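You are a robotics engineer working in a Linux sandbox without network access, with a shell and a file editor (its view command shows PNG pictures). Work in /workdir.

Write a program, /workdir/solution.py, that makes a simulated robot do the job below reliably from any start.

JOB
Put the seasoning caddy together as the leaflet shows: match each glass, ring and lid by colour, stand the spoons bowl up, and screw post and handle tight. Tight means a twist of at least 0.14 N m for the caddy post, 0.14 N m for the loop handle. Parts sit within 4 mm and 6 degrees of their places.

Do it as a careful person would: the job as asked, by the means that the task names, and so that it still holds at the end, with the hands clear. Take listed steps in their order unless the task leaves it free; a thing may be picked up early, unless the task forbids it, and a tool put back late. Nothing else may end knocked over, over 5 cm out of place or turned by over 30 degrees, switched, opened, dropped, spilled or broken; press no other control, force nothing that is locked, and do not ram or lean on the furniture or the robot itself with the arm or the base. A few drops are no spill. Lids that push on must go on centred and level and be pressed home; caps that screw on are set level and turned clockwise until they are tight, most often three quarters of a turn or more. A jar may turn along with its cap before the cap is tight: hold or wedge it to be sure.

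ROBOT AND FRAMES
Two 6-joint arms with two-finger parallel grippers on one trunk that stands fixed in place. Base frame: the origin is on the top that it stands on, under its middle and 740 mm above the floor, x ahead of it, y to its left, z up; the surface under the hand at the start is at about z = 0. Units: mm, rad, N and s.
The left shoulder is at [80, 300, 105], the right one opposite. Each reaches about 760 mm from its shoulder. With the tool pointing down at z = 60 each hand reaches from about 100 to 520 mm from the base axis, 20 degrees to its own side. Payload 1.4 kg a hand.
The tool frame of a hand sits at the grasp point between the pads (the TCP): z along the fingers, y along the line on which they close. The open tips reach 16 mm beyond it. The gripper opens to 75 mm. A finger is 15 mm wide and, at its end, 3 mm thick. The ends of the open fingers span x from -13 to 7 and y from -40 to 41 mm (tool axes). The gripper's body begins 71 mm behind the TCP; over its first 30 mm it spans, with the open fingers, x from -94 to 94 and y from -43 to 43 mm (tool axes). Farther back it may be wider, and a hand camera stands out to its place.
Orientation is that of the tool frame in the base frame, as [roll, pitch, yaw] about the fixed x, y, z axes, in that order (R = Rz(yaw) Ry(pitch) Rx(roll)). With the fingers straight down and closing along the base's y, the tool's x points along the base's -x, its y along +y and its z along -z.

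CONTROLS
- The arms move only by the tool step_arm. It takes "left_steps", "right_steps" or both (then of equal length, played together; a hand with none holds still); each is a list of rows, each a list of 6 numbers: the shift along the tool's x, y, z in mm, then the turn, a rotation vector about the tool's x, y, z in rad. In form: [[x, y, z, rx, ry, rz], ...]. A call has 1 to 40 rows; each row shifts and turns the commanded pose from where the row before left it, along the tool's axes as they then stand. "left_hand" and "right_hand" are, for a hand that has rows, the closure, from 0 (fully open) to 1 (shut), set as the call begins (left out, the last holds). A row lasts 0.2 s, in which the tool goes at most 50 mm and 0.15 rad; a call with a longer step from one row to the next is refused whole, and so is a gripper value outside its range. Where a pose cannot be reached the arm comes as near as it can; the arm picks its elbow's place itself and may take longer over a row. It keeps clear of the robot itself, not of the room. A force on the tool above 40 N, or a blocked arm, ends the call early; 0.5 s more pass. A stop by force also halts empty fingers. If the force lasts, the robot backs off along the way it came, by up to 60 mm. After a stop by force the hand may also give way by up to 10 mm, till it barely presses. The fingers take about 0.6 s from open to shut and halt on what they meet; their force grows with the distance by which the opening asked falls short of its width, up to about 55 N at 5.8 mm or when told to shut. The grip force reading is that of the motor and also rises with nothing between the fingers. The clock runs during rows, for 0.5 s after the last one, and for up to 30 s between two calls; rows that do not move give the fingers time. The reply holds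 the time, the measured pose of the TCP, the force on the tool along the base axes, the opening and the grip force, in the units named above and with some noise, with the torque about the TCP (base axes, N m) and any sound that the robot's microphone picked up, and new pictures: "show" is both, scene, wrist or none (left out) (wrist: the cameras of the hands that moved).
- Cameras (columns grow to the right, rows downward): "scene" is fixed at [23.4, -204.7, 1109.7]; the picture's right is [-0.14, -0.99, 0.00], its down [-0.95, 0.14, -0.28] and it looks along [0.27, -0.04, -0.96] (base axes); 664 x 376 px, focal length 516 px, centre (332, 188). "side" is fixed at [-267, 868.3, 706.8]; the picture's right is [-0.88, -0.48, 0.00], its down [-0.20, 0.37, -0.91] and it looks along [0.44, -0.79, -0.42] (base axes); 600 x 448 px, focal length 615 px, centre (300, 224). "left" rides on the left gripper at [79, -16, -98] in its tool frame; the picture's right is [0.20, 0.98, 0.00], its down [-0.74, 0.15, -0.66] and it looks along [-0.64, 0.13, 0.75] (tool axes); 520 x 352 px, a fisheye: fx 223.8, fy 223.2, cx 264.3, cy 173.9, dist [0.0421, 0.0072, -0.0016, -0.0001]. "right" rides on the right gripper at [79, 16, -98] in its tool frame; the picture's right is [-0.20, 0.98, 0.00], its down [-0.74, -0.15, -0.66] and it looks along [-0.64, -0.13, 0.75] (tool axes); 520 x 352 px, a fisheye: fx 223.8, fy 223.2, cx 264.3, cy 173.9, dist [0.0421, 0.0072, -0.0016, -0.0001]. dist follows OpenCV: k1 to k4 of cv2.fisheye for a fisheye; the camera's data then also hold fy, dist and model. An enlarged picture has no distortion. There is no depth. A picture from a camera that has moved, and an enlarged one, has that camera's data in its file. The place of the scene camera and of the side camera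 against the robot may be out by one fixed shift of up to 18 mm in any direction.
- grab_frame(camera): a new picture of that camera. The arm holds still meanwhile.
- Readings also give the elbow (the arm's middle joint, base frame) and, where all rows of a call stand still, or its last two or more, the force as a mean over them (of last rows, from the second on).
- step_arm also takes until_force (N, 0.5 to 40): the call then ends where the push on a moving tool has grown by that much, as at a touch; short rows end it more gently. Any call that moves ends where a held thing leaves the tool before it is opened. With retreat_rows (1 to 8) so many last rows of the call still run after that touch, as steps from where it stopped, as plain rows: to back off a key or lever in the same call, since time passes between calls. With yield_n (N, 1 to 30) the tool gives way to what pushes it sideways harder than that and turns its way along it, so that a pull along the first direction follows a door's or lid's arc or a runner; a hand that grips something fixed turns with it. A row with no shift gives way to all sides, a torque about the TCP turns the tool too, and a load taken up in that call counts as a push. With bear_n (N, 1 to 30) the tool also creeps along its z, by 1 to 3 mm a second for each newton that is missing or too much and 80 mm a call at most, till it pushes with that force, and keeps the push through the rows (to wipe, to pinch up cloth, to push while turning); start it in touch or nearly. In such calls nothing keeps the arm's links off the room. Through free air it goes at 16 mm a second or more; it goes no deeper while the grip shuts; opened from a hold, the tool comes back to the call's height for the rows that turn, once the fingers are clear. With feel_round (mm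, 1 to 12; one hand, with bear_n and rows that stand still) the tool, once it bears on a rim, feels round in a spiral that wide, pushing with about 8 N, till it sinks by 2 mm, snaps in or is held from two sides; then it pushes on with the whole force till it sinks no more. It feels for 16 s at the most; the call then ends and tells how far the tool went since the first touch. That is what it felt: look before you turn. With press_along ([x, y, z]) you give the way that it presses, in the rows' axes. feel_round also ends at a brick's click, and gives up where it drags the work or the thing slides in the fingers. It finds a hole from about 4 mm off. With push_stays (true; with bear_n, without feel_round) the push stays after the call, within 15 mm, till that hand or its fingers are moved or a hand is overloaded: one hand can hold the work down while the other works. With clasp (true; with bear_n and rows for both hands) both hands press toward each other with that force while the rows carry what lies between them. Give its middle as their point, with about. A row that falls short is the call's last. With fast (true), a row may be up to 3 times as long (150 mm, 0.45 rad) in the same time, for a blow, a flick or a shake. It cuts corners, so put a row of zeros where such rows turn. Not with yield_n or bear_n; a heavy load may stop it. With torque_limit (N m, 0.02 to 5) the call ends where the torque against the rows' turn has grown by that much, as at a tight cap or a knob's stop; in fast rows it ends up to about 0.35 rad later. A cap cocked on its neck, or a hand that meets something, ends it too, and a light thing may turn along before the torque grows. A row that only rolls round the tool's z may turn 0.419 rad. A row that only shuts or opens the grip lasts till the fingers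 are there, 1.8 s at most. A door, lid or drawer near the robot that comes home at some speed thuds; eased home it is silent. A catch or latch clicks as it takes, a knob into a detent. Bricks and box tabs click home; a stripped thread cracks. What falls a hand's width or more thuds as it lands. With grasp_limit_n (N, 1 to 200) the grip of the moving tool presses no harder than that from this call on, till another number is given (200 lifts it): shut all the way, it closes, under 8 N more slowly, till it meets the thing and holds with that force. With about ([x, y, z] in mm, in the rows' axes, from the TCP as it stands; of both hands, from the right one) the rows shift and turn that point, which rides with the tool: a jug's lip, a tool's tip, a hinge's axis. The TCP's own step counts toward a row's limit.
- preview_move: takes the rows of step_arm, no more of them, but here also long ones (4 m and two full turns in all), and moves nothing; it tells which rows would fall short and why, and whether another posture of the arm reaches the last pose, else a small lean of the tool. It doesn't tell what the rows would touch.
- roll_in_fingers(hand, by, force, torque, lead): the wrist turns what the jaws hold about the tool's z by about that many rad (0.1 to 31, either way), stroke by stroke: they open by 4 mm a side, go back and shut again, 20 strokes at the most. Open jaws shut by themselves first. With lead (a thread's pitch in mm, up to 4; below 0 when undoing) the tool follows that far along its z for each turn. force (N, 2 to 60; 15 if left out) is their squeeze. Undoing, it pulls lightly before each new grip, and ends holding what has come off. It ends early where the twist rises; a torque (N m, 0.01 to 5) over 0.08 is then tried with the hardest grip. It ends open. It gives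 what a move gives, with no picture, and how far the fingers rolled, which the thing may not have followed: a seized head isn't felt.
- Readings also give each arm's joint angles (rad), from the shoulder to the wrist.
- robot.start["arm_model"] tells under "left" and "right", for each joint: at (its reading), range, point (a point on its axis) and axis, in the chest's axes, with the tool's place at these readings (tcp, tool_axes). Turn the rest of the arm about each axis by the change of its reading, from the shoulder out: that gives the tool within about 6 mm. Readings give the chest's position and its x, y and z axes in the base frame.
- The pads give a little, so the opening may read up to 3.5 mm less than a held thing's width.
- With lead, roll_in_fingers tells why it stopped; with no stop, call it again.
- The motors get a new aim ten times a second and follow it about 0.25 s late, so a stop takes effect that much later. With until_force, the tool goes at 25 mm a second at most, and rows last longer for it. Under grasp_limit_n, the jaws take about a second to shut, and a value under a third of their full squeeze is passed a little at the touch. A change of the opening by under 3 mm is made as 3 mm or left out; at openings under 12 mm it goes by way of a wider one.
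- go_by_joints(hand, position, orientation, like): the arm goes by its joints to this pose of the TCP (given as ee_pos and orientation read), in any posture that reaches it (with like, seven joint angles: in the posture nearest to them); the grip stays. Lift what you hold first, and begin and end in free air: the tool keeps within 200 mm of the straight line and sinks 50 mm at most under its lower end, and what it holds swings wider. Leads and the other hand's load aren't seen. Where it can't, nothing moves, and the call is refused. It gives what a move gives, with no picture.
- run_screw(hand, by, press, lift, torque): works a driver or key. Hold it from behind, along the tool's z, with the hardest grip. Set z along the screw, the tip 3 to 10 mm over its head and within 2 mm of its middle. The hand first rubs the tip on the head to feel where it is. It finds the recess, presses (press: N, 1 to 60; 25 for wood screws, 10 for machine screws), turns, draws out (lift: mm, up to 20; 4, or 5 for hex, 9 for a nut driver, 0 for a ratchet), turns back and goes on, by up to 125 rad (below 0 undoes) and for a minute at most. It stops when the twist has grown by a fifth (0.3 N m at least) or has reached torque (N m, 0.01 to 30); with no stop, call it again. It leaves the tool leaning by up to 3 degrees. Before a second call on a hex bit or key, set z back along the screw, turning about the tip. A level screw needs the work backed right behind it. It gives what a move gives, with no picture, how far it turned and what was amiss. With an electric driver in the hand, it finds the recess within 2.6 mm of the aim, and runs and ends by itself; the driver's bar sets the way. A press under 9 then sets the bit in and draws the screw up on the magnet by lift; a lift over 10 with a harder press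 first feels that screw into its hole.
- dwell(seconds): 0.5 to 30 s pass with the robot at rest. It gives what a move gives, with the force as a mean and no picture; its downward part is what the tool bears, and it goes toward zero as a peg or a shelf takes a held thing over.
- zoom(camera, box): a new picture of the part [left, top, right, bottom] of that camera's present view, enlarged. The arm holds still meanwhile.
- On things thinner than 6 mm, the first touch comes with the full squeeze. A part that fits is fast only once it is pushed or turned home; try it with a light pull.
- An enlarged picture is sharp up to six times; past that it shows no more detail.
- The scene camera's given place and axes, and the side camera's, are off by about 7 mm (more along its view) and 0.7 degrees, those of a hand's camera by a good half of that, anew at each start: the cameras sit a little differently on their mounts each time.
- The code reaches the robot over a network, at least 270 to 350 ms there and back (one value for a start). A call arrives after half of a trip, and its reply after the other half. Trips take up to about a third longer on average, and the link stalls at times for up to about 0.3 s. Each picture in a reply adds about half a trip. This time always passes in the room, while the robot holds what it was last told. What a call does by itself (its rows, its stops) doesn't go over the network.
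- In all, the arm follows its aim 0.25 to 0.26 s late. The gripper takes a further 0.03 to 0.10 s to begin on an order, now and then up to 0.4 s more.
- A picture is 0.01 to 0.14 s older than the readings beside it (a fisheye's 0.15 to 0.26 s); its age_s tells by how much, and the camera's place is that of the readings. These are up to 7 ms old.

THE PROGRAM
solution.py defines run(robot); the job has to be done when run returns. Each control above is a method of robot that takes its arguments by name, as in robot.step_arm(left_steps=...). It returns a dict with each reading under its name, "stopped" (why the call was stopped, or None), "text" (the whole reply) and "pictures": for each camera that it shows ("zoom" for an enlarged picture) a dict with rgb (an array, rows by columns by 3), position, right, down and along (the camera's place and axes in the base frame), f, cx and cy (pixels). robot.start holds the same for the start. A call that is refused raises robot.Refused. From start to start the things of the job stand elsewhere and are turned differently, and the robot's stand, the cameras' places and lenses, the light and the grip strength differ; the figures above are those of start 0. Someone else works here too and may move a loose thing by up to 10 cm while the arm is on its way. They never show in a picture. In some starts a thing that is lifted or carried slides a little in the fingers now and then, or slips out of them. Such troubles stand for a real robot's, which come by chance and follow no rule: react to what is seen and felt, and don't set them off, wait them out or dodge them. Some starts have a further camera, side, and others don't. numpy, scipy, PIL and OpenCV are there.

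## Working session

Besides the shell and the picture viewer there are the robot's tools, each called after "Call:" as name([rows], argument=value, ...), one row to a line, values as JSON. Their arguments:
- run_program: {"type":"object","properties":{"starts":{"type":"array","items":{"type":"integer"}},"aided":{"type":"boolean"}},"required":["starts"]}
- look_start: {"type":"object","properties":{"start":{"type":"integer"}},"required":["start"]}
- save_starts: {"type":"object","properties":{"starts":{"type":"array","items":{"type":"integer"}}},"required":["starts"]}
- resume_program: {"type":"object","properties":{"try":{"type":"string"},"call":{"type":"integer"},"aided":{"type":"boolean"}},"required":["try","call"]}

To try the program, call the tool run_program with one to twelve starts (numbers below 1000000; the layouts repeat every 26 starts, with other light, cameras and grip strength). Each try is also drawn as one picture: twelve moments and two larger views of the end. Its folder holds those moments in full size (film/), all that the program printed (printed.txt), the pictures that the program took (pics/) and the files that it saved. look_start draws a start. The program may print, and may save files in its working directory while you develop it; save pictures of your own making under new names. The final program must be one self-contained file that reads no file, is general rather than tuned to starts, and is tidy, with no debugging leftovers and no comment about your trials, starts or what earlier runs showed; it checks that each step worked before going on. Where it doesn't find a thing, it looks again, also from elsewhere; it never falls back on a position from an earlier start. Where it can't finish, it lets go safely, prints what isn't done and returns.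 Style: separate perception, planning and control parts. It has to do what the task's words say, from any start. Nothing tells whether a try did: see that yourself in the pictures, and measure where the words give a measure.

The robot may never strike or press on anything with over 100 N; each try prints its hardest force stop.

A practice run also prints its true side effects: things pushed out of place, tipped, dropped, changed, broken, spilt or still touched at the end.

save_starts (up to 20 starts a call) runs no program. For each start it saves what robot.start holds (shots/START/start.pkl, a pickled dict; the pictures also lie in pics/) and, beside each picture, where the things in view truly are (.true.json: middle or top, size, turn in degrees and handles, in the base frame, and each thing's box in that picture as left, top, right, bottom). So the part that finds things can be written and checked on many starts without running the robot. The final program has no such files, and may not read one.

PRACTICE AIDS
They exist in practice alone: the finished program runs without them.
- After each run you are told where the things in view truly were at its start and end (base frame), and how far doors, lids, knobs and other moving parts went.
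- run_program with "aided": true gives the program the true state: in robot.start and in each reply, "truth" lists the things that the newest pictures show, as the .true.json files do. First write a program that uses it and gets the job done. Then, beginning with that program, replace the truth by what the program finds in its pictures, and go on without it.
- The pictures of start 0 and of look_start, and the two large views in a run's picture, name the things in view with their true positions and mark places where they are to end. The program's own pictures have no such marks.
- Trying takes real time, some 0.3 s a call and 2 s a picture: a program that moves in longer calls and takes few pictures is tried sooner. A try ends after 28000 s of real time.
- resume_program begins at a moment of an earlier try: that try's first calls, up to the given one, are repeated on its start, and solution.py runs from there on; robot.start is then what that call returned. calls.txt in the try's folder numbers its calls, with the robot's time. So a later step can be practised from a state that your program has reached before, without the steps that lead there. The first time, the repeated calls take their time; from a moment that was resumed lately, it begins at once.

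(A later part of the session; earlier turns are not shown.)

```bash
cd /workdir && sed -n 331,560p src/50_plan.py; cat src/60_control.py
```

```text
            source, target = grip.place(pose), grip.place(goal)
            headings, ends = grip.headings(pose), self.headings(hand, target)
            headings = self.headings(hand, source) if headings is None else headings
            lifts = np.linspace(0, min(grip.overhang(part, pose) + 12, 40), 3)
            own = [(part.shape, pose)] if grip.square else []
            taking = self.stances(hand, source, headings, grip.pick_opening, lifts, obstacles, own, lenient)
            if not np.isfinite(taking).any():
                continue
            placing = self.stances(hand, target, ends, grip.release_opening, seat.lifts(), obstacles)
            for row, index in np.argwhere(np.isfinite(taking)):
                heading, tilt = headings[index], self.TILTS[row]
                leaning = math.cos(heading - bearing_of(pose[:3, 2]))
                later = row + round(leaning * righting / self.TILT_STEP)
                if not 0 <= later < len(self.TILTS) or (
                        grip.barred[0] < tilt + leaning * slant_of(pose) < grip.barred[1]):
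                    continue
                spins = ends - heading - yaw_of(goal) + yaw_of(pose)
                cost = taking[row, index] + (placing[later] + seat.spin_cost(spins)).min() + grip.penalty
                cost += sum(5 * math.exp(-(wrap(heading - old.heading)**2 + (tilt - old.tilt)**2) / 0.2)
                            for old in tried if old.hand == hand)
                if cost < (np.inf if best is None else best.cost):
                    best = Pick(hand, grip, heading, tilt, cost)
        return best

    def plan(self, step):
        """How to take a part, and where to bring it: to its seat or, if that is too awkward, to a
        spot on the table from which it can go on."""
        part, best, least = step.part, None, np.inf
        for lenient in (False, True):
            for seat in itertools.chain([step.seat], self.table_seats(part)):
                pick = self.pick(step, part.pose, seat, step.tried, lenient)
                cost = np.inf if pick is None else pick.cost
                if seat is not step.seat and cost < least:
                    onward = self.pick(step, seat.pose(), step.seat)
                    cost += np.inf if onward is None else onward.cost - 3
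                if cost < least:
                    best, least = (pick, seat), cost
                if least < (15 if is_lying(part.pose) else 60):
                    break
            if best:
                return best
        raise Trouble(f"no hand can bring the {part.name} to its place")

    def spin(self, hand, load, grip, seat):
        """The best turn about the vertical at which the hand can bring its load to a seat, or None."""
        costs = self.costs(hand, seat.pose(self.SPINS) @ inverse(load.local), grip.release_opening,
                           seat.lifts(), self.obstacles(), lenient=True) + seat.spin_cost(self.SPINS)
        while np.isfinite(costs.min()):
            spin = self.SPINS[costs.argmin()]
            hover = self.hover(hand, load, seat, spin)
            if self._best_path(hand, self.world.tools[hand].pose, hover, load) is not None:
                return spin
            costs[np.abs(wrap(self.SPINS - spin)) < 30 * DEG] = np.inf
        return None

    def table_seats(self, part):
        """Some free spots on the table, the handiest first, each with the ways in which a part
        can rest there."""
        spots = grid((190, 390), (-360, 361), 40.0) + [0, 0, 20]
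        room = gaps(spots[:, None], part.shape.radius, self.obstacles(part) + ROBOT_PARTS, 70.0)
        out = np.min([norm(spots[:, :2] - arm.base[:2]) for arm in KINEMATICS.values()], axis=0)
        worth = room - 0.2 * np.abs(out - 270) - 0.05 * norm(spots - part.pose[:3, 3])
        worth[room < 20] = -np.inf
        attitudes = [] if part.shape is SPOON else [None]
        if part.lying and is_lying(part.pose):
            attitudes += list(turn("z", np.arange(4) * math.pi / 2) @ part.lying_pose())
        for _ in range(6):
            spot = spots[worth.argmax()] * [1, 1, 0]
            for rest in attitudes if np.isfinite(worth.max()) else ():
                yield Seat(None, tuple(spot), 0.0, ON_TABLE, (), tolerance=5.0, attitude=rest)
            worth[norm(spots[:, :2] - spot[:2]) < 110] = -np.inf

    def swing(self, part, grips, nearby):
        """The best way to turn a seated part; a hand that is nearby is preferred."""
        obstacles, best, best_worth = self.obstacles(part), None, -np.inf
        loose = Grip(grips[0].point, max(grip.width for grip in grips))
        place, is_round = loose.place(part.pose), grips[0].along is None
        for hand in HANDS:
            headings = self.headings(hand, place)
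            entries = self.stances(hand, place, headings, loose.pick_opening, (0, 20, 45, 65), obstacles)
            row, index = np.unravel_index(entries.argmin(), entries.shape)
            entry = Pick(hand, loose, headings[index], self.TILTS[row], entries.min())
            turning = self.stances(hand, place, headings, loose.pick_opening, (-6, 6), obstacles)
            for tilt, usable in zip(self.TILTS, np.isfinite(turning + entry.cost)):
                run = np.flatnonzero(usable)
                for run in np.split(run, np.flatnonzero(np.diff(run) > 1) + 1) if usable[index] else ():
                    sweep = headings[run[-1]] - headings[run[0]]
                    used = min(sweep if is_round else (sweep + 1e-6) // (math.pi / 2) * math.pi / 2, math.pi)
                    worth = used + 0.3 * (sweep - used) - 1.5 * (abs(tilt) + tilt**2) + 0.25 * (hand in nearby)
                    if index in run and used > 40 * DEG and worth > best_worth:
                        middle = (headings[run[-1]] + headings[run[0]]) / 2
                        best, best_worth = Swing(tilt, middle + used / 2, middle - used / 2, entry), worth
        if best is None:
            raise Trouble(f"no hand can turn the {part.name}")
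        return best

    # ---- routes -----------------------------------------------------------------------

    @staticmethod
    def _sweep(hand, start, end, height, radius, veer):
        """Poses that rise from start, swing round the arm's base at a height, keeping within a
        range of radii, and come down to end; and how far along the way each of them is.
        With veer, the path runs that far to the side between its ends."""
        kinematics, corners = KINEMATICS[hand], []
        for pose in (start, end):
            bearing = kinematics.bearing(pose[:3, 3])
            corners.append([bearing, norm(pose[:2, 3] - kinematics.base[:2]), pose[2, 3],
                            bearing + wrap(heading_of(pose) - bearing)])
        (bearing_a, out_a, z_a, heading_a), (bearing_b, out_b, z_b, heading_b) = corners
        high_a, high_b = max(z_a, height), max(z_b, height)
        stops = np.array([(0, out_a, z_a, 0), (0, out_a, min(high_a, z_a + 30), 0),
                          (0, np.clip(out_a, *radius), high_a, veer), (1, np.clip(out_b, *radius), high_b, veer),
                          (1, out_b, min(high_b, z_b + 30), 0), (1, out_b, z_b, 0)])
        swing = abs(bearing_b - bearing_a) * max(out_a, out_b) + 200 * abs(heading_b - heading_a)
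        tilting = step_between(start, turn("z", heading_a - heading_b) @ end) * [0, 0, 0, 1, 1, 1]
        length = np.r_[0, np.cumsum(norm(np.diff(stops, axis=0) * [swing + 200 * norm(tilting), 1, 1, 1]))]
        along = np.unique(np.r_[np.linspace(0, length[-1], 2 + int(length[-1] / 15)), length])
        share, out, z, aside = (np.interp(along, length, values) for values in stops.T)
        bearing = bearing_a + share * (bearing_b - bearing_a) + aside / out
        poses = turn("z", share * (heading_b - heading_a)) @ start @ twist(np.outer(share, tilting))
        poses[:, :3, 3] = np.c_[kinematics.base[0] + out * np.cos(bearing),
                                kinematics.base[1] + out * np.sin(bearing), z]
        return poses, along

    def _best_path(self, hand, start, end, load):
        """The lowest path that keeps well clear and does not tip a filled load, or None."""
        obstacles, opening = self.obstacles(), self.world.openings[hand]
        at_start, at_end = self.clearance(hand, np.array([start, end]), opening, obstacles, load)
        least_reach = min(1 * DEG, self.reach(hand, np.array([start, end])).min() - 0.1 * DEG)
        best, best_lack, lowest = None, 45.0, min(start[2, 3], end[2, 3])
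        heights = np.arange(lowest, max(320, lowest + 1), 20)
        for veer, height, radius in itertools.product((0, -70, 70, -140, 140), heights, self.RADII):
            lack = 0.02 * (height - lowest) + 5.0 * bool(veer) + 0.01 * abs(veer)
            if lack >= best_lack:
                continue
            poses, along = self._sweep(hand, start, end, height, radius, veer)
            poses[1:-1] = self.within_limits(hand, poses[1:-1])
            if load in self.world.glasses.values() and not is_lying(load.pose):
                tipping = math.acos(min((poses @ load.local)[:, 2, 2].min(), 1))
                lack += max(tipping / DEG - 12, 0) if tipping < 28 * DEG else np.inf
            if lack >= best_lack or self.reach(hand, poses).min() < least_reach:
                continue
            gap = self.clearance(hand, poses, opening, obstacles, load)
            wanted, needed = (np.minimum(at_start + slope * along, at_end + slope * (along[-1] - along))
                              .clip(max=most) for slope, most in ((0.3, 26), (0.05, 8)))
            lack += max(0.0, (wanted - 1 - gap).max())
            if lack < best_lack and (gap > needed - 3).all():
                best, best_lack = poses, lack
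        return best

    def route(self, hand, start, end, load=None):
        path = self._best_path(hand, start, end, load)
        if path is None:
            raise Trouble(f"no clear way for the {hand} arm")
        return path

    def clearest(self, hand, poses, opening, load=None):
        """The first of these poses that leaves ample room, or else the roomiest."""
        poses = self.within_limits(hand, poses)
        gap = self.clearance(hand, poses, opening, self.obstacles(), load)
        gap[self.reach(hand, poses) < 1 * DEG] = -np.inf
        return poses[(np.minimum(gap, 22) - 0.3 * np.arange(len(gap))).argmax()]

    def lookout(self, hand, pose, opening, distance):
        """A clear pose drawn back from this one, from which the camera sees the same place."""
        shares = np.array([0.7, 0.5, 0.3, 0.0, 0.0])
        lifts = distance * np.array([0.5, 0.65, 0.8, 1.0, 0.4])
        return self.clearest(hand, shift(z=lifts) @ pose @ shift(z=-distance * shares), opening)

    def hover(self, hand, load, seat, spin):
        """A clear pose for the load a little over its seat, out from the middle of the caddy."""
        outward = (seat.position - self.world.foot.pose[:3, 3]) * [1, 1, 0]
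        outward = outward / max(norm(outward), 40.0)
        offsets = [out * outward + [0, 0, seat.depth + up] for up in (24, 40, 60) for out in (0, 9, 18)]
        poses = shift(*np.transpose(offsets)) @ seat.pose(spin) @ inverse(load.local)
        return self.clearest(hand, poses, self.world.openings[hand], load)

    def rise(self, hand, pose, load):
        """A path straight up until hand and load are in the clear."""
        poses = self.within_limits(hand, shift(z=np.arange(0, 111, 10)) @ pose)
        gap = self.clearance(hand, poses, self.world.openings[hand], self.obstacles(), load)
        least = 3 if load is None else 0
        return poses[:least + 1 + np.minimum(gap[least:], 20).argmax()]

    def aside(self, hand, pose, load):
        """A pose at this height, as far round from the caddy as the table goes."""
        base = KINEMATICS[hand].base
        swing = wrap(KINEMATICS[hand].sign * -40 * DEG - KINEMATICS[hand].bearing(pose[:3, 3]))
        pose = shift(*base) @ turn("z", swing) @ shift(*-base) @ pose
        return self.clearest(hand, shift(z=np.arange(0, 100, 20)) @ pose, self.world.openings[hand], load)

    def overviews(self, hand):
        """Clear tool poses from which the hand's camera sees the whole caddy, from two sides."""
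        place = self.world.foot.pose[:3, 3]
        for side in (-1, 1):
            heading = KINEMATICS[hand].bearing(place) + side * 35 * DEG
            poses = shift(*place) @ turn("z", heading) @ shift(-130, 0, np.arange(190, 280, 20))
            yield self.clearest(hand, poses @ attitude(0.0, 20 * DEG), 75.0)

    def outlook(self, part, eyes, nearby):
        """A hand and a clear tool pose from which its camera has a part in full view, from another
        side than from those eyes; or None. A hand that is nearby is preferred."""
        tilts, options = np.arange(-30, 61, 15)[:, None] * DEG, []
        for hand, distance in itertools.product(HANDS, (110, 150, 200)):
            poses = attitude(self.headings(hand, part.middle)[None, 1::2], tilts)
            poses = (shift(*part.middle) @ poses @ shift(z=-distance)).reshape(-1, 4, 4)
            costs = self.costs(hand, poses, 75.0, (0,), self.obstacles()) + distance / 25 - 4 * (hand in nearby)
            options += [(cost, hand, pose) for cost, pose in zip(costs, poses) if np.isfinite(cost)]
        for _, hand, pose in sorted(options, key=lambda option: option[0]):
            camera = pose @ self.world.cameras[hand].local
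            sight, to_camera = unit(camera[:3, 3] - part.middle), inverse(camera)
            if all(sight @ unit(eye - part.middle) < math.cos(35 * DEG) for eye in eyes):
                scene = [(shape, to_camera @ place) for shape, place in self.obstacles(part)]
                depth = cast_rays(scene, apply(to_camera @ part.pose, part.shape.points))[0]
                if np.mean(depth < 0.98) < 0.25:
                    return hand, pose
        return None

    @staticmethod
    def parking(hand):
        side = -KINEMATICS[hand].sign
        return shift(60, 600 * side, 230) @ attitude(side * math.pi / 2, 25 * DEG)

    def viewpoints(self, hand):
        """Tool poses from which the hand's camera overlooks its part of the table."""
        base, side = KINEMATICS[hand].base, -KINEMATICS[hand].sign
        bearings = side * np.array([35, -45, 0]) * DEG
        places = shift(base[0] + 270 * np.cos(bearings), base[1] + 270 * np.sin(bearings), 220)
        return self.within_limits(hand, places @ attitude(bearings - side * math.pi / 2, -20 * DEG))


# ======================================================================================
# Control
# ======================================================================================

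EMPTY = 2.5


class OutOfReach(Trouble):
    """The arm could not get to a pose."""


def pose_distance(first, second):
    """Distance between poses in mm, with a turn counted by its arc at the arm's length."""
    step = step_between(first, second)
    return math.hypot(norm(step[:3]), 300 * norm(step[3:]))


class Arm:
    """Drives one arm. Poses given to it are true ones; command is the pose that the motors aim
    at, in terms of the readings."""

    FRICTION_BAND = np.array([0.22, 0.55, 0.5, 0.35, 0.3, 0.3]) * DEG
    STIFFNESS = np.array([100.0, 110.0, 110.0, 18.0, 14.0, 14.0])
    STILL = [0.0] * 6

    def __init__(self, robot, world, hand):
        self.robot, self.world, self.hand = robot, world, hand
        self.tool, self.reply = world.tools[hand], robot.start
        self.command, self.load, self.grip, self.bearing = self.tool.reading, None, None, 0.0

    @property
    def pose(self):
        return self.tool.pose

    @property
    def opening(self):
        return self.reply[f"{self.hand}_opening"]

    def _step(self, rows, command, **options):
        """Plays rows that end at this command; gives the reason if they were cut short."""
        try:
            self.reply = self.robot.step_arm(**{f"{self.hand}_steps": rows}, **options)
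        except self.robot.Refused as refusal:
            raise Trouble(f"a move of the {self.hand} arm was refused: {refusal}") from refusal
        self.tool.reading = read_pose(self.reply, self.hand)
        self.world.openings[self.hand] = self.opening
        stopped = self.reply["stopped"] or ("out of reach" in self.reply["text"] and "out of reach")
        self.command = self.tool.reading if stopped else command
        return stopped

    def _drive(self, commands, may_stop=False, **options):
        """Sends the rows that lead through these commands; tells whether a touch or twist that
        was asked for stopped them. Any other stop is trouble."""
        longest = np.array([48.0, 0.145]) * (3 if options.get("fast") else 1)
        kinematics, path = self.tool.kinematics, [self.command]
        for command in commands:
            start = path[-1]
            step = step_between(start, kinematics.tool(kinematics.limited(command, 0.5 * DEG)))
            count = max(1, math.ceil((norm(step.reshape(2, 3)) / longest).max()))
            path += [start @ twist(step * (k + 1) / count) for k in range(count)]
        for first in range(0, len(path) - 1, 40):
            pairs = list(zip(path[first:first + 40], path[first + 1:]))
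            rows = [step_between(*pair).round(5).tolist() for pair in pairs]
            stopped = self._step(rows, pairs[-1][1], **options)
            if stopped and "on the row's line" in self.reply["text"]:
                passed = [blend(*pair, share) for pair in pairs for share in np.linspace(0, 1, 9)]
                self.command = min(passed, key=lambda pose: pose_distance(pose, self.tool.reading))
            if self.load is not None and self.opening < EMPTY:
                raise Trouble(f"the {self.load.name} has slipped out of the fingers")
            if stopped and not (may_stop and "asked" in stopped):
                kind = OutOfReach if stopped == "out of reach" else Trouble
                raise kind(f"the {self.hand} arm was stopped: {stopped}")
            if stopped:
                return True
        return False

    def _closure(self, opening):
        return {f"{self.hand}_hand": float(np.clip(1 - opening / 75, 0, 1))}

    def _command_for(self, pose, push=0.0):
        """The command under which the springy arm rests at a pose, carrying its load, bearing down
        as it is to and pushing straight down with this much more."""
        kinematics, weight = self.tool.kinematics, self.tool.payload - (self.bearing + push) / 9.81
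        joints = kinematics.joints(self.tool.reading_for(pose))
        load = kinematics.weight_torques(joints, weight) - kinematics.weight_torques(joints, 0)
        return kinematics.tool(joints - load / self.STIFFNESS)

    def _timed(self, poses, speed, steady=False):
        """Commands, one for each row, along a path; unless steady, it starts and ends gently."""
        path = [self.command] + [self._command_for(pose) for pose in poses]
        lengths = [pose_distance(*pair) + 1e-6 for pair in zip(path, path[1:])]
        along = np.r_[0, np.cumsum(lengths)]
        count = math.ceil(along[-1] / (0.2 * speed) + 0.5)
        clock = np.arange(1, count + 1) / count
        progress = clock if steady else clock - 0.4 * np.sin(2 * math.pi * clock) / (2 * math.pi)
        places = np.interp(progress * along[-1], along, np.arange(len(path)))
        index = np.minimum(places.astype(int), len(lengths) - 1)
        return [blend(path[k], path[k + 1], place - k) for k, place in zip(index, places)]

    def _tremor(self, command, rows):
        """Commands that shake the joints less and less, which takes out their friction."""
        kinematics = self.tool.kinematics
        swings = 2.4 * (1 - np.arange(rows + 1) / rows) * (-1)**np.arange(rows + 1)
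        return list(kinematics.tool(kinematics.joints(command) + np.outer(swings, self.FRICTION_BAND)))

    def follow(self, poses, speed=150.0, steady=False, **options):
        """Moves along true poses at about this speed (mm/s)."""
        return self._drive(self._timed(poses, speed, steady), **options)

    def settle(self, poses, tolerance, speed=60.0, tries=2, rows=8, **options):
        """Moves along the poses and comes to rest exactly at the last one. Where the arm rests
        tells what it is really aiming at."""
        tip = GRIP_POINT if self.load is None else self.load.local[:3, 3]
        for attempt in range(tries):
            approach = [] if attempt else self._timed(poses, speed)
            try:
                self._drive(approach + self._tremor(self._command_for(poses[-1]), rows), **options)
            except OutOfReach:
                if pose_distance(self.pose, poses[-1]) > 20:
                    raise
                self.follow(poses[-1:], 60.0)
                return
            error = apply(self.pose, tip) - apply(poses[-1], tip)
            self.command = blend(self.command, self._command_for(self.pose), 0.8 if norm(error) > 2 else 0.6)
            if norm(error[:2]) < tolerance and abs(error[2]) < 2.5:
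                break

    def lower(self, pose):
        """Goes down to a pose, ready to stop at a touch, and makes up for the arm's trailing."""
        self.follow([shift(z=-1.5) @ pose], 25.0, until_force=12)
        trailing = self.pose[2, 3] - pose[2, 3]
        if trailing > 2.5:
            self._drive([shift(z=-min(trailing, 6)) @ self.command])

    def press(self, pose, force):
        """Goes down to a pose and pushes on from there, until it meets this force."""
        below = shift(z=-3) @ pose
        pushing = [self._command_for(below, push) for push in np.linspace(0, 6 + 1.5 * force, 8)[1:]]
        self._drive(self._timed([pose, below], 25.0) + pushing, until_force=force, may_stop=True)

    def wiggle(self, pose, radius, push):
        """Pushes down while circling round a pose, to find a hole or to free a jam."""
        share = np.linspace(0, 1, 19)
        angle, out = 6 * math.pi * share, radius * np.minimum(1, 2.5 * np.minimum(share + 0.1, 1 - share))
        self._drive([self._command_for(place @ pose, push)
                     for place in shift(out * np.cos(angle), out * np.sin(angle))])

    def bear_down(self, pose, force):
        """Leans on what the fingers hold at this pose with about this force, until relax."""
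        self.bearing = force
        self.follow([pose], 80.0)

    def relax(self):
        """Stops pushing on whatever the tool is touching."""
        self.bearing = 0.0
        if pose_distance(self.command, self.tool.reading) > 4:
            self._drive([blend(self.command, self.tool.reading, share) for share in (0.5, 0.9)])

    def open(self, opening):
        self._step([self.STILL], self.command, **self._closure(opening))

    def still_holds(self):
        """Lets the fingers go on shutting and tells whether anything is between them."""
        self.open(0.0)
        return self.opening >= EMPTY

    def close(self, force):
        """Shuts the fingers with this force and gives the width between them."""
        self._step([self.STILL], self.command, grasp_limit_n=force, **self._closure(0))
        return self.opening
```

```bash
cd /workdir && cat src/70_job.py
```

```text
# ======================================================================================
# The job
# ======================================================================================

HARDEST_GRIP, STEADYING_FORCE, TIGHT_TWIST, MOST_TURNS, ATTEMPTS = 60.0, 15.0, 0.22, 7, 12


class Job:
    def __init__(self, robot):
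        self.world = World(robot)
        self.planner = Planner(self.world)
        self.arms = {hand: Arm(robot, self.world, hand) for hand in HANDS}
        self.parked, self.steps = set(), []

    @property
    def active(self):
        return [hand for hand in HANDS if hand not in self.parked]

    # ---- getting about and finding things ---------------------------------------------

    def clear_view(self):
        """Lifts both hands from where they start and swings them out of the scene camera's view."""
        for hand, arm in self.arms.items():
            raised = self.planner.within_limits(hand, shift(z=30) @ arm.pose)
            high = shift(*raised[:2, 3], 230) @ attitude(heading_of(raised), 25 * DEG)
            arm.follow([raised, *self.planner.route(hand, self.planner.within_limits(hand, high),
                                                    self.planner.parking(hand))])
            self.world.calibrate_camera(hand)
            self.parked.add(hand)

    def park(self, arm):
        if arm.hand not in self.parked:
            arm.settle(self.planner.route(arm.hand, arm.pose, self.planner.parking(arm.hand)), 10.0, 180, rows=4)
            self.parked.add(arm.hand)

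    def travel(self, arm, pose, opening=None):
        for other in self.arms.values():
            if other is not arm:
                self.park(other)
        self.parked.discard(arm.hand)
        arm.follow(self.planner.route(arm.hand, arm.pose, pose, arm.load), 180 if arm.load is None else 100)
        if opening is not None and abs(opening - arm.opening) > 3:
            arm.open(opening)

    def look_around(self, wanted):
        """Goes on searching while any of these things is missing: with an arm moved, which may
        have hidden it from the scene camera, and with the camera of that hand."""
        eye = self.world.cameras["scene"].pose[:3, 3]
        hands = sorted(HANDS, key=lambda hand: norm(eye - KINEMATICS[hand].base))
        for index, hand in itertools.product(range(3), hands):
            for camera in ("scene", hand):
                if all(thing.sure for thing in wanted):
                    return
                if camera == "scene":
                    self.travel(self.arms[hand], self.planner.viewpoints(hand)[index], 75.0)
                self.world.survey(camera)

    def examine(self, part):
        """Takes close looks at a part from different sides; tells whether it is there."""
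        eyes, seen = [], False
        while len(eyes) < 3 + seen and (outlook := self.planner.outlook(part, eyes, self.active)):
            hand, pose = outlook
            self.travel(self.arms[hand], pose, 75.0)
            eyes.append(self.world.cameras[hand].pose[:3, 3])
            if seen and self.world.look(hand, *part.chain()[::-1])[-1]:
                break
            seen = self.world.identify(hand, part) or seen
        return seen

    def locate(self, part):
        """Makes sure where a part is that has gone astray."""
        if not self.examine(part):
            self.world.rule_out(part)
            for arm in self.arms.values():
                self.park(arm)
            self.world.survey()
            self.look_around([part])
            if not (part.sure and self.examine(part)):
                self.doubt(part)

    @staticmethod
    def doubt(thing):
        thing.sure = False
        raise Trouble(f"the {thing.name} is not seen where it should be")

    # ---- taking a part ----------------------------------------------------------------

    def gripping(self, part, pick, lift=0.0):
        """Tool pose for taking a part as it is now estimated, raised by a lift."""
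        headings = pick.grip.headings(part.pose)
        heading = pick.heading + (0 if headings is None else wrap(headings[0] - pick.heading, math.pi))
        pose = shift(z=lift) @ grip_pose(pick.grip.place(part.pose), heading, pick.tilt)
        return self.planner.within_limits(pick.hand, pose)

    def sight(self, arm, part):
        """Looks at a part and at what it stands on."""
        if not self.world.look(arm.hand, *part.chain()[::-1])[-1]:
            self.doubt(part)

    def overlook(self, part, pick):
        """Looks at a part from a little way off."""
        arm, opening = self.arms[pick.hand], pick.grip.pick_opening
        over = self.gripping(part, pick, pick.grip.overhang(part, part.pose))
        self.travel(arm, self.planner.lookout(arm.hand, over, opening, 80), opening)
        self.sight(arm, part)

    def approach(self, part, pick):
        """Brings the open fingers down round a part, looking twice on the way."""
        self.overlook(part, pick)
        arm, top = self.arms[pick.hand], pick.grip.overhang(part, part.pose)
        arm.settle(self.planner.route(arm.hand, arm.pose, self.gripping(part, pick, top + 12)), 2.0, 100)
        self.sight(arm, part)
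        if norm(arm.pose[:2, 3] - self.gripping(part, pick)[:2, 3]) > 4:
            arm.follow([self.gripping(part, pick, top + 8)], 40)
        flat = pick.grip.place(part.pose)[2] < apply(part.pose, part.shape.points)[:, 2].min() + 15
        arm.lower(self.gripping(part, pick, -3.0 * flat))
        if flat:
            arm.bear_down(self.gripping(part, pick, -3.0), 3.0)
        print("grip error", step_between(self.gripping(part, pick), arm.pose))

    def shut(self, arm, part, grip, squeeze):
        width = arm.close(squeeze)
        print("width", width, arm.reply[f"{arm.hand}_finger_force"])
        if not -4.5 < width - grip.width < 3:
            part.sure = False
            raise Trouble(f"the fingers shut to {width:.0f} mm on the {part.name}")

    def take(self, step, pick):
        part, arm = step.part, self.arms[pick.hand]
        print("pick", part.name, pick.hand, pick.grip, round(pick.heading / DEG), round(pick.tilt / DEG), round(pick.cost, 1))
        step.tried.append(pick)
        self.approach(part, pick)
        self.shut(arm, part, pick.grip, step.squeeze)
        lift = max(45.0, step.seat.depth + 10 if part.parent is step.seat.base else 0.0)
        self.world.gripped(arm.hand, part, pick.grip)
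        arm.load, arm.grip, arm.bearing, step.offers = part, pick.grip, 0.0, 0
        arm.follow(self.planner.within_limits(arm.hand, shift(z=np.linspace(0, lift, 5)[1:]) @ arm.pose), 50)
        self.world.look(arm.hand, part)
        return arm

    # ---- setting a part down ----------------------------------------------------------

    @staticmethod
    def holding(arm, seat, spin, height):
        """Tool pose that holds the load this far over its seat."""
        return seat.pose(spin, height) @ inverse(arm.load.local)

    def inspect(self, arm, seat, part):
        """Looks at a part and its seat, and gives its height over the seat. A held part may be hidden."""
        *landmarks, seen = self.world.look(arm.hand, *seat.landmarks, part)
        if False in landmarks and True not in landmarks:
            self.doubt(seat.base.chain()[-1])
        if not seen and not part.held:
            self.doubt(part)
        print("offset", part.pose[:3, 3] - seat.position, "slant %.1f" % (slant_of(part.pose) / DEG), "force", arm.reply[f"{arm.hand}_contact_force"])
        return part.pose[2, 3] - seat.pose()[2, 3]

    def line_up(self, arm, seat, spin):
        self.travel(arm, self.planner.hover(arm.hand, arm.load, seat, spin))
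        self.inspect(arm, seat, arm.load)
        for _ in range(4):
            if self.planner.reach(arm.hand, self.holding(arm, seat, spin, seat.depth + 5)) < 0:
                raise Trouble(f"the {arm.load.name} cannot be held upright over its place")
            arm.settle([self.holding(arm, seat, spin, seat.depth + 5)], seat.tolerance)
            self.inspect(arm, seat, arm.load)
            goal, pose = seat.pose(spin), arm.load.pose
            if norm((pose - goal)[:2, 3]) < 1.3 * seat.tolerance and slant_of(inverse(goal) @ pose) < 2.5 * DEG:
                return

    def insert(self, arm, seat, spin):
        """Brings the load down into its seat, feeling round for the way in where it stops short."""
        home = seat.drop + THREAD_START * seat.threaded
        for more, radius in ((0, 0), (2, 2.5), (5, 4.5)):
            if radius:
                arm.wiggle(self.holding(arm, seat, spin, height - 3), radius, 3.0)
            if seat.drop:
                arm.follow([self.holding(arm, seat, spin, home - 3)], 25, until_force=5 + more, may_stop=True)
            else:
                arm.press(self.holding(arm, seat, spin, home), seat.push + more)
            height = self.inspect(arm, seat, arm.load)
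            print("pressed to %.1f" % height)
            if height < home + (6 if seat.drop else 2.5) or seat.base is None:
                return
        raise Trouble(f"the {arm.load.name} stops {height - home:.0f} mm short of its place")

    def withdraw(self, arm, part, grip):
        """Lifts the open fingers clear of a part."""
        lifts = np.linspace(5, grip.overhang(part, part.pose) + 25, 5)
        arm.follow(self.planner.within_limits(arm.hand, shift(z=lifts) @ arm.pose), 60)

    def release(self, arm, seat):
        part = arm.load
        arm.relax()
        arm.open(arm.grip.release_opening)
        arm.load = None
        self.world.let_go(arm.hand, part, seat)
        self.withdraw(arm, part, arm.grip)
        self.inspect(arm, seat, part)

    def set_down(self, arm, seats):
        """Puts the load on the first of these seats to which the hand can bring it."""
        for seat in seats:
            spin = self.planner.spin(arm.hand, arm.load, arm.grip, seat)
            if spin is not None:
                self.line_up(arm, seat, spin)
                self.insert(arm, seat, spin)
                return self.release(arm, seat)
        raise Trouble(f"there is no place for the {arm.load.name}")

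    def bring(self, step):
        """Brings a part to its seat or to a better place on the table. That is also where it goes
        to be gripped anew if it does not get into its seat."""
        part, seat = step.part, step.seat
        arm = next((arm for arm in self.arms.values() if arm.load is part), None)
        if arm is None:
            pick, seat = self.planner.plan(step)
            arm = self.take(step, pick)
        step.offers += 1
        first = [seat] if step.offers < 3 else []
        self.set_down(arm, itertools.chain(first, self.planner.table_seats(part), [step.seat]))

    # ---- screwing ---------------------------------------------------------------------

    @staticmethod
    def regrip(step, swing):
        """The grip and heading that leave the most room for turning."""
        def heading(grip):
            suited = grip.headings(step.part.pose)
            return swing.first + (0 if suited is None else 0.1 - (swing.first + 0.1 - suited[0]) % math.pi)

        grip = max(step.standing, key=heading)
        return grip, heading(grip)

    @staticmethod
    def round_about(part, grip, start, end):
        """Tool poses about a part's axis from one (heading, tilt) to another."""
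        headings, tilts = np.linspace(start, end, 2 + int(norm(np.subtract(end, start)) / (5 * DEG))).T
        return grip_pose(grip.place(part.pose), headings, tilts)

    def stroke(self, step, swing, stance, speed):
        """Goes back round a part with open fingers, grips it and turns it clockwise. Gives the
        angle turned, the stance at the end, and whether the twist stopped it."""
        part, arm, (grip, heading) = step.part, self.arms[swing.entry.hand], self.regrip(step, swing)
        arm.settle(self.round_about(part, grip, stance, (heading, swing.tilt)), 3.0, 400,
                   tries=1, rows=4, fast=True)
        self.shut(arm, part, grip, HARDEST_GRIP)
        before = heading_of(arm.pose)
        path = self.round_about(part, grip, (heading, swing.tilt), (swing.last, swing.tilt))
        weight = 9.81 * sum(thing.mass for thing in self.world.things if self.world.foot in thing.chain())
        arm.bear_down(path[0], max(3.0, STEADYING_FORCE - weight))
        print("bearing", arm.reply[f"{arm.hand}_contact_force"], arm.reply[f"{arm.hand}_wrist_torque"])
        stopped = arm.follow(path, speed, torque_limit=TIGHT_TWIST, may_stop=True, steady=True)
        turned = 1 - wrap(heading_of(arm.pose) - before + 1)
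        print("stroke turned %.0f" % (turned / DEG), stopped, "torque", arm.reply[f"{arm.hand}_wrist_torque"], "force", arm.reply[f"{arm.hand}_contact_force"])
        arm.relax()
        arm.open(swing.entry.grip.pick_opening)
        self.world.screwed(part, turned)
        return turned, (heading - turned, swing.tilt), stopped

    def screw(self, step):
        """Turns a seated part until the twist has twice stopped the hand, with the part right down."""
        part, swing = step.part, self.planner.swing(step.part, step.standing, self.active)
        print("swing", swing.entry.hand, np.array([swing.tilt, swing.first, swing.last, swing.entry.heading, swing.entry.tilt]) / DEG)
        arm, grip = self.arms[swing.entry.hand], swing.entry.grip
        entry, stance = (swing.entry.heading, swing.entry.tilt), (swing.entry.heading, swing.tilt)
        self.approach(part, swing.entry)
        arm.follow(self.round_about(part, grip, entry, stance))
        snug, tight, total = False, False, 0.0
        while not tight and total < MOST_TURNS * 2 * math.pi:
            turned, stance, stopped = self.stroke(step, swing, stance, 100 if snug else 210)
            down = self.inspect(arm, step.seat, part) < 1.5
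            snug, tight = stopped and down, stopped and down and snug and turned < 30 * DEG
            total += max(turned, 1.0)
        back = (swing.entry.heading, swing.tilt)
        arm.follow([*self.round_about(part, grip, stance, back), *self.round_about(part, grip, back, entry)], 200)
        self.withdraw(arm, part, grip)
        if not tight:
            raise Trouble(f"the {part.name} does not get tight")

    # ---- the whole job ----------------------------------------------------------------

    def back_off(self, arm, seat):
        """Takes the hand up from whatever it was doing; it keeps a load that it still has."""
        if arm.load is not None and not arm.still_holds():
            self.world.lose(arm.hand, arm.load, seat)
            arm.load = None
        arm.relax()
        if arm.load is None:
            arm.open(min(75.0, arm.opening + 16))
        rise = self.planner.rise(arm.hand, arm.pose, arm.load)
        arm.follow(rise, 60)

    def recover(self, step):
        """After trouble: gets the hands clear and finds out anew where things are."""
        for arm in map(self.arms.get, self.active):
            self.back_off(arm, step.seat)
            if arm.load is None:
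                self.park(arm)
            elif self.world.missing():
                self.travel(arm, self.planner.aside(arm.hand, arm.pose, arm.load))
            else:
                return
        astray = not step.part.sure
        self.world.survey()
        if astray and step.part.dropped or not step.part.sure:
            self.locate(step.part)

    def defer_fallen(self, step):
        """A spoon that has fallen over waits for the last tube, which is the easiest to get at."""
        for other in self.steps:
            if (other.part.shape is step.part.shape is SPOON and is_lying(step.part.pose) and not step.part.held
                    and not other.done and not is_lying(other.part.pose)):
                step.part, other.part, step.tried = other.part, step.part, []

    def perform(self, step):
        """Fits one part, starting over after each trouble."""
        troubled = not step.part.sure
        for _ in range(ATTEMPTS):
            try:
                if troubled:
                    self.recover(step)
                troubled = False
                self.defer_fallen(step)
                if not step.seat.holds(step.part):
                    self.bring(step)
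                if step.seat.holds(step.part):
                    if step.seat.threaded:
                        checkpoint("screw")
                        self.screw(step)
                    self.world.secured(step.part)
                    step.done = True
                    return
            except Trouble as trouble:
                print(f"Trouble: {trouble}.")
                troubled = True
        raise Trouble(f"the {step.part.name} could not be fitted")

    def begin(self):
        self.clear_view()
        self.world.survey()
        needed = [thing for thing in self.world.things if thing is not self.world.leaflet]
        self.look_around(needed)
        for thing in needed:
            if not thing.found:
                raise Trouble(f"the {thing.name} is not found")
        self.steps = list(leaflet_steps(self.world))

    def review(self):
        """Looks the caddy over. A part on which nothing rests and which is not seen in its place
        counts as not done."""
        world = self.world
        unseen = [step for step in self.steps if all(thing.parent is not step.part for thing in world.things)]
        for hand in sorted(HANDS, key=self.parked.__contains__):
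            for pose in self.planner.overviews(hand):
                if unseen:
                    self.travel(self.arms[hand], pose, 75.0)
                    seen = world.look(hand, world.foot, world.frame, *(step.part for step in unseen))[2:]
                    unseen = [step for step, there in zip(unseen, seen)
                              if not (there and step.seat.holds(step.part))]
        for step in unseen:
            step.done = step.part.sure = False

    def assemble(self):
        self.begin()
        for step in self.steps:
            self.perform(step)
        self.review()
        for step in self.steps:
            if not step.done:
                self.perform(step)

    def stand_down(self, arm):
        """Puts down whatever a hand still holds and takes the hand away."""
        for _ in range(3):
            try:
                if arm.hand not in self.parked:
                    self.back_off(arm, None)
                    if arm.load is not None:
                        self.set_down(arm, self.planner.table_seats(arm.load))
                    self.park(arm)
            except Trouble as trouble:
                print(f"Trouble: {trouble}.")


def run(robot):
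    job = Job(robot)
    try:
        job.assemble()
    except Trouble as trouble:
        print(f"Giving up: {trouble}.")
    for arm in job.arms.values():
        job.stand_down(arm)
    undone = [step.part.name for step in job.steps if not step.done] if job.steps else ["everything"]
    print(f"Not done: {', '.join(undone)}." if undone else "The caddy is assembled.")
```

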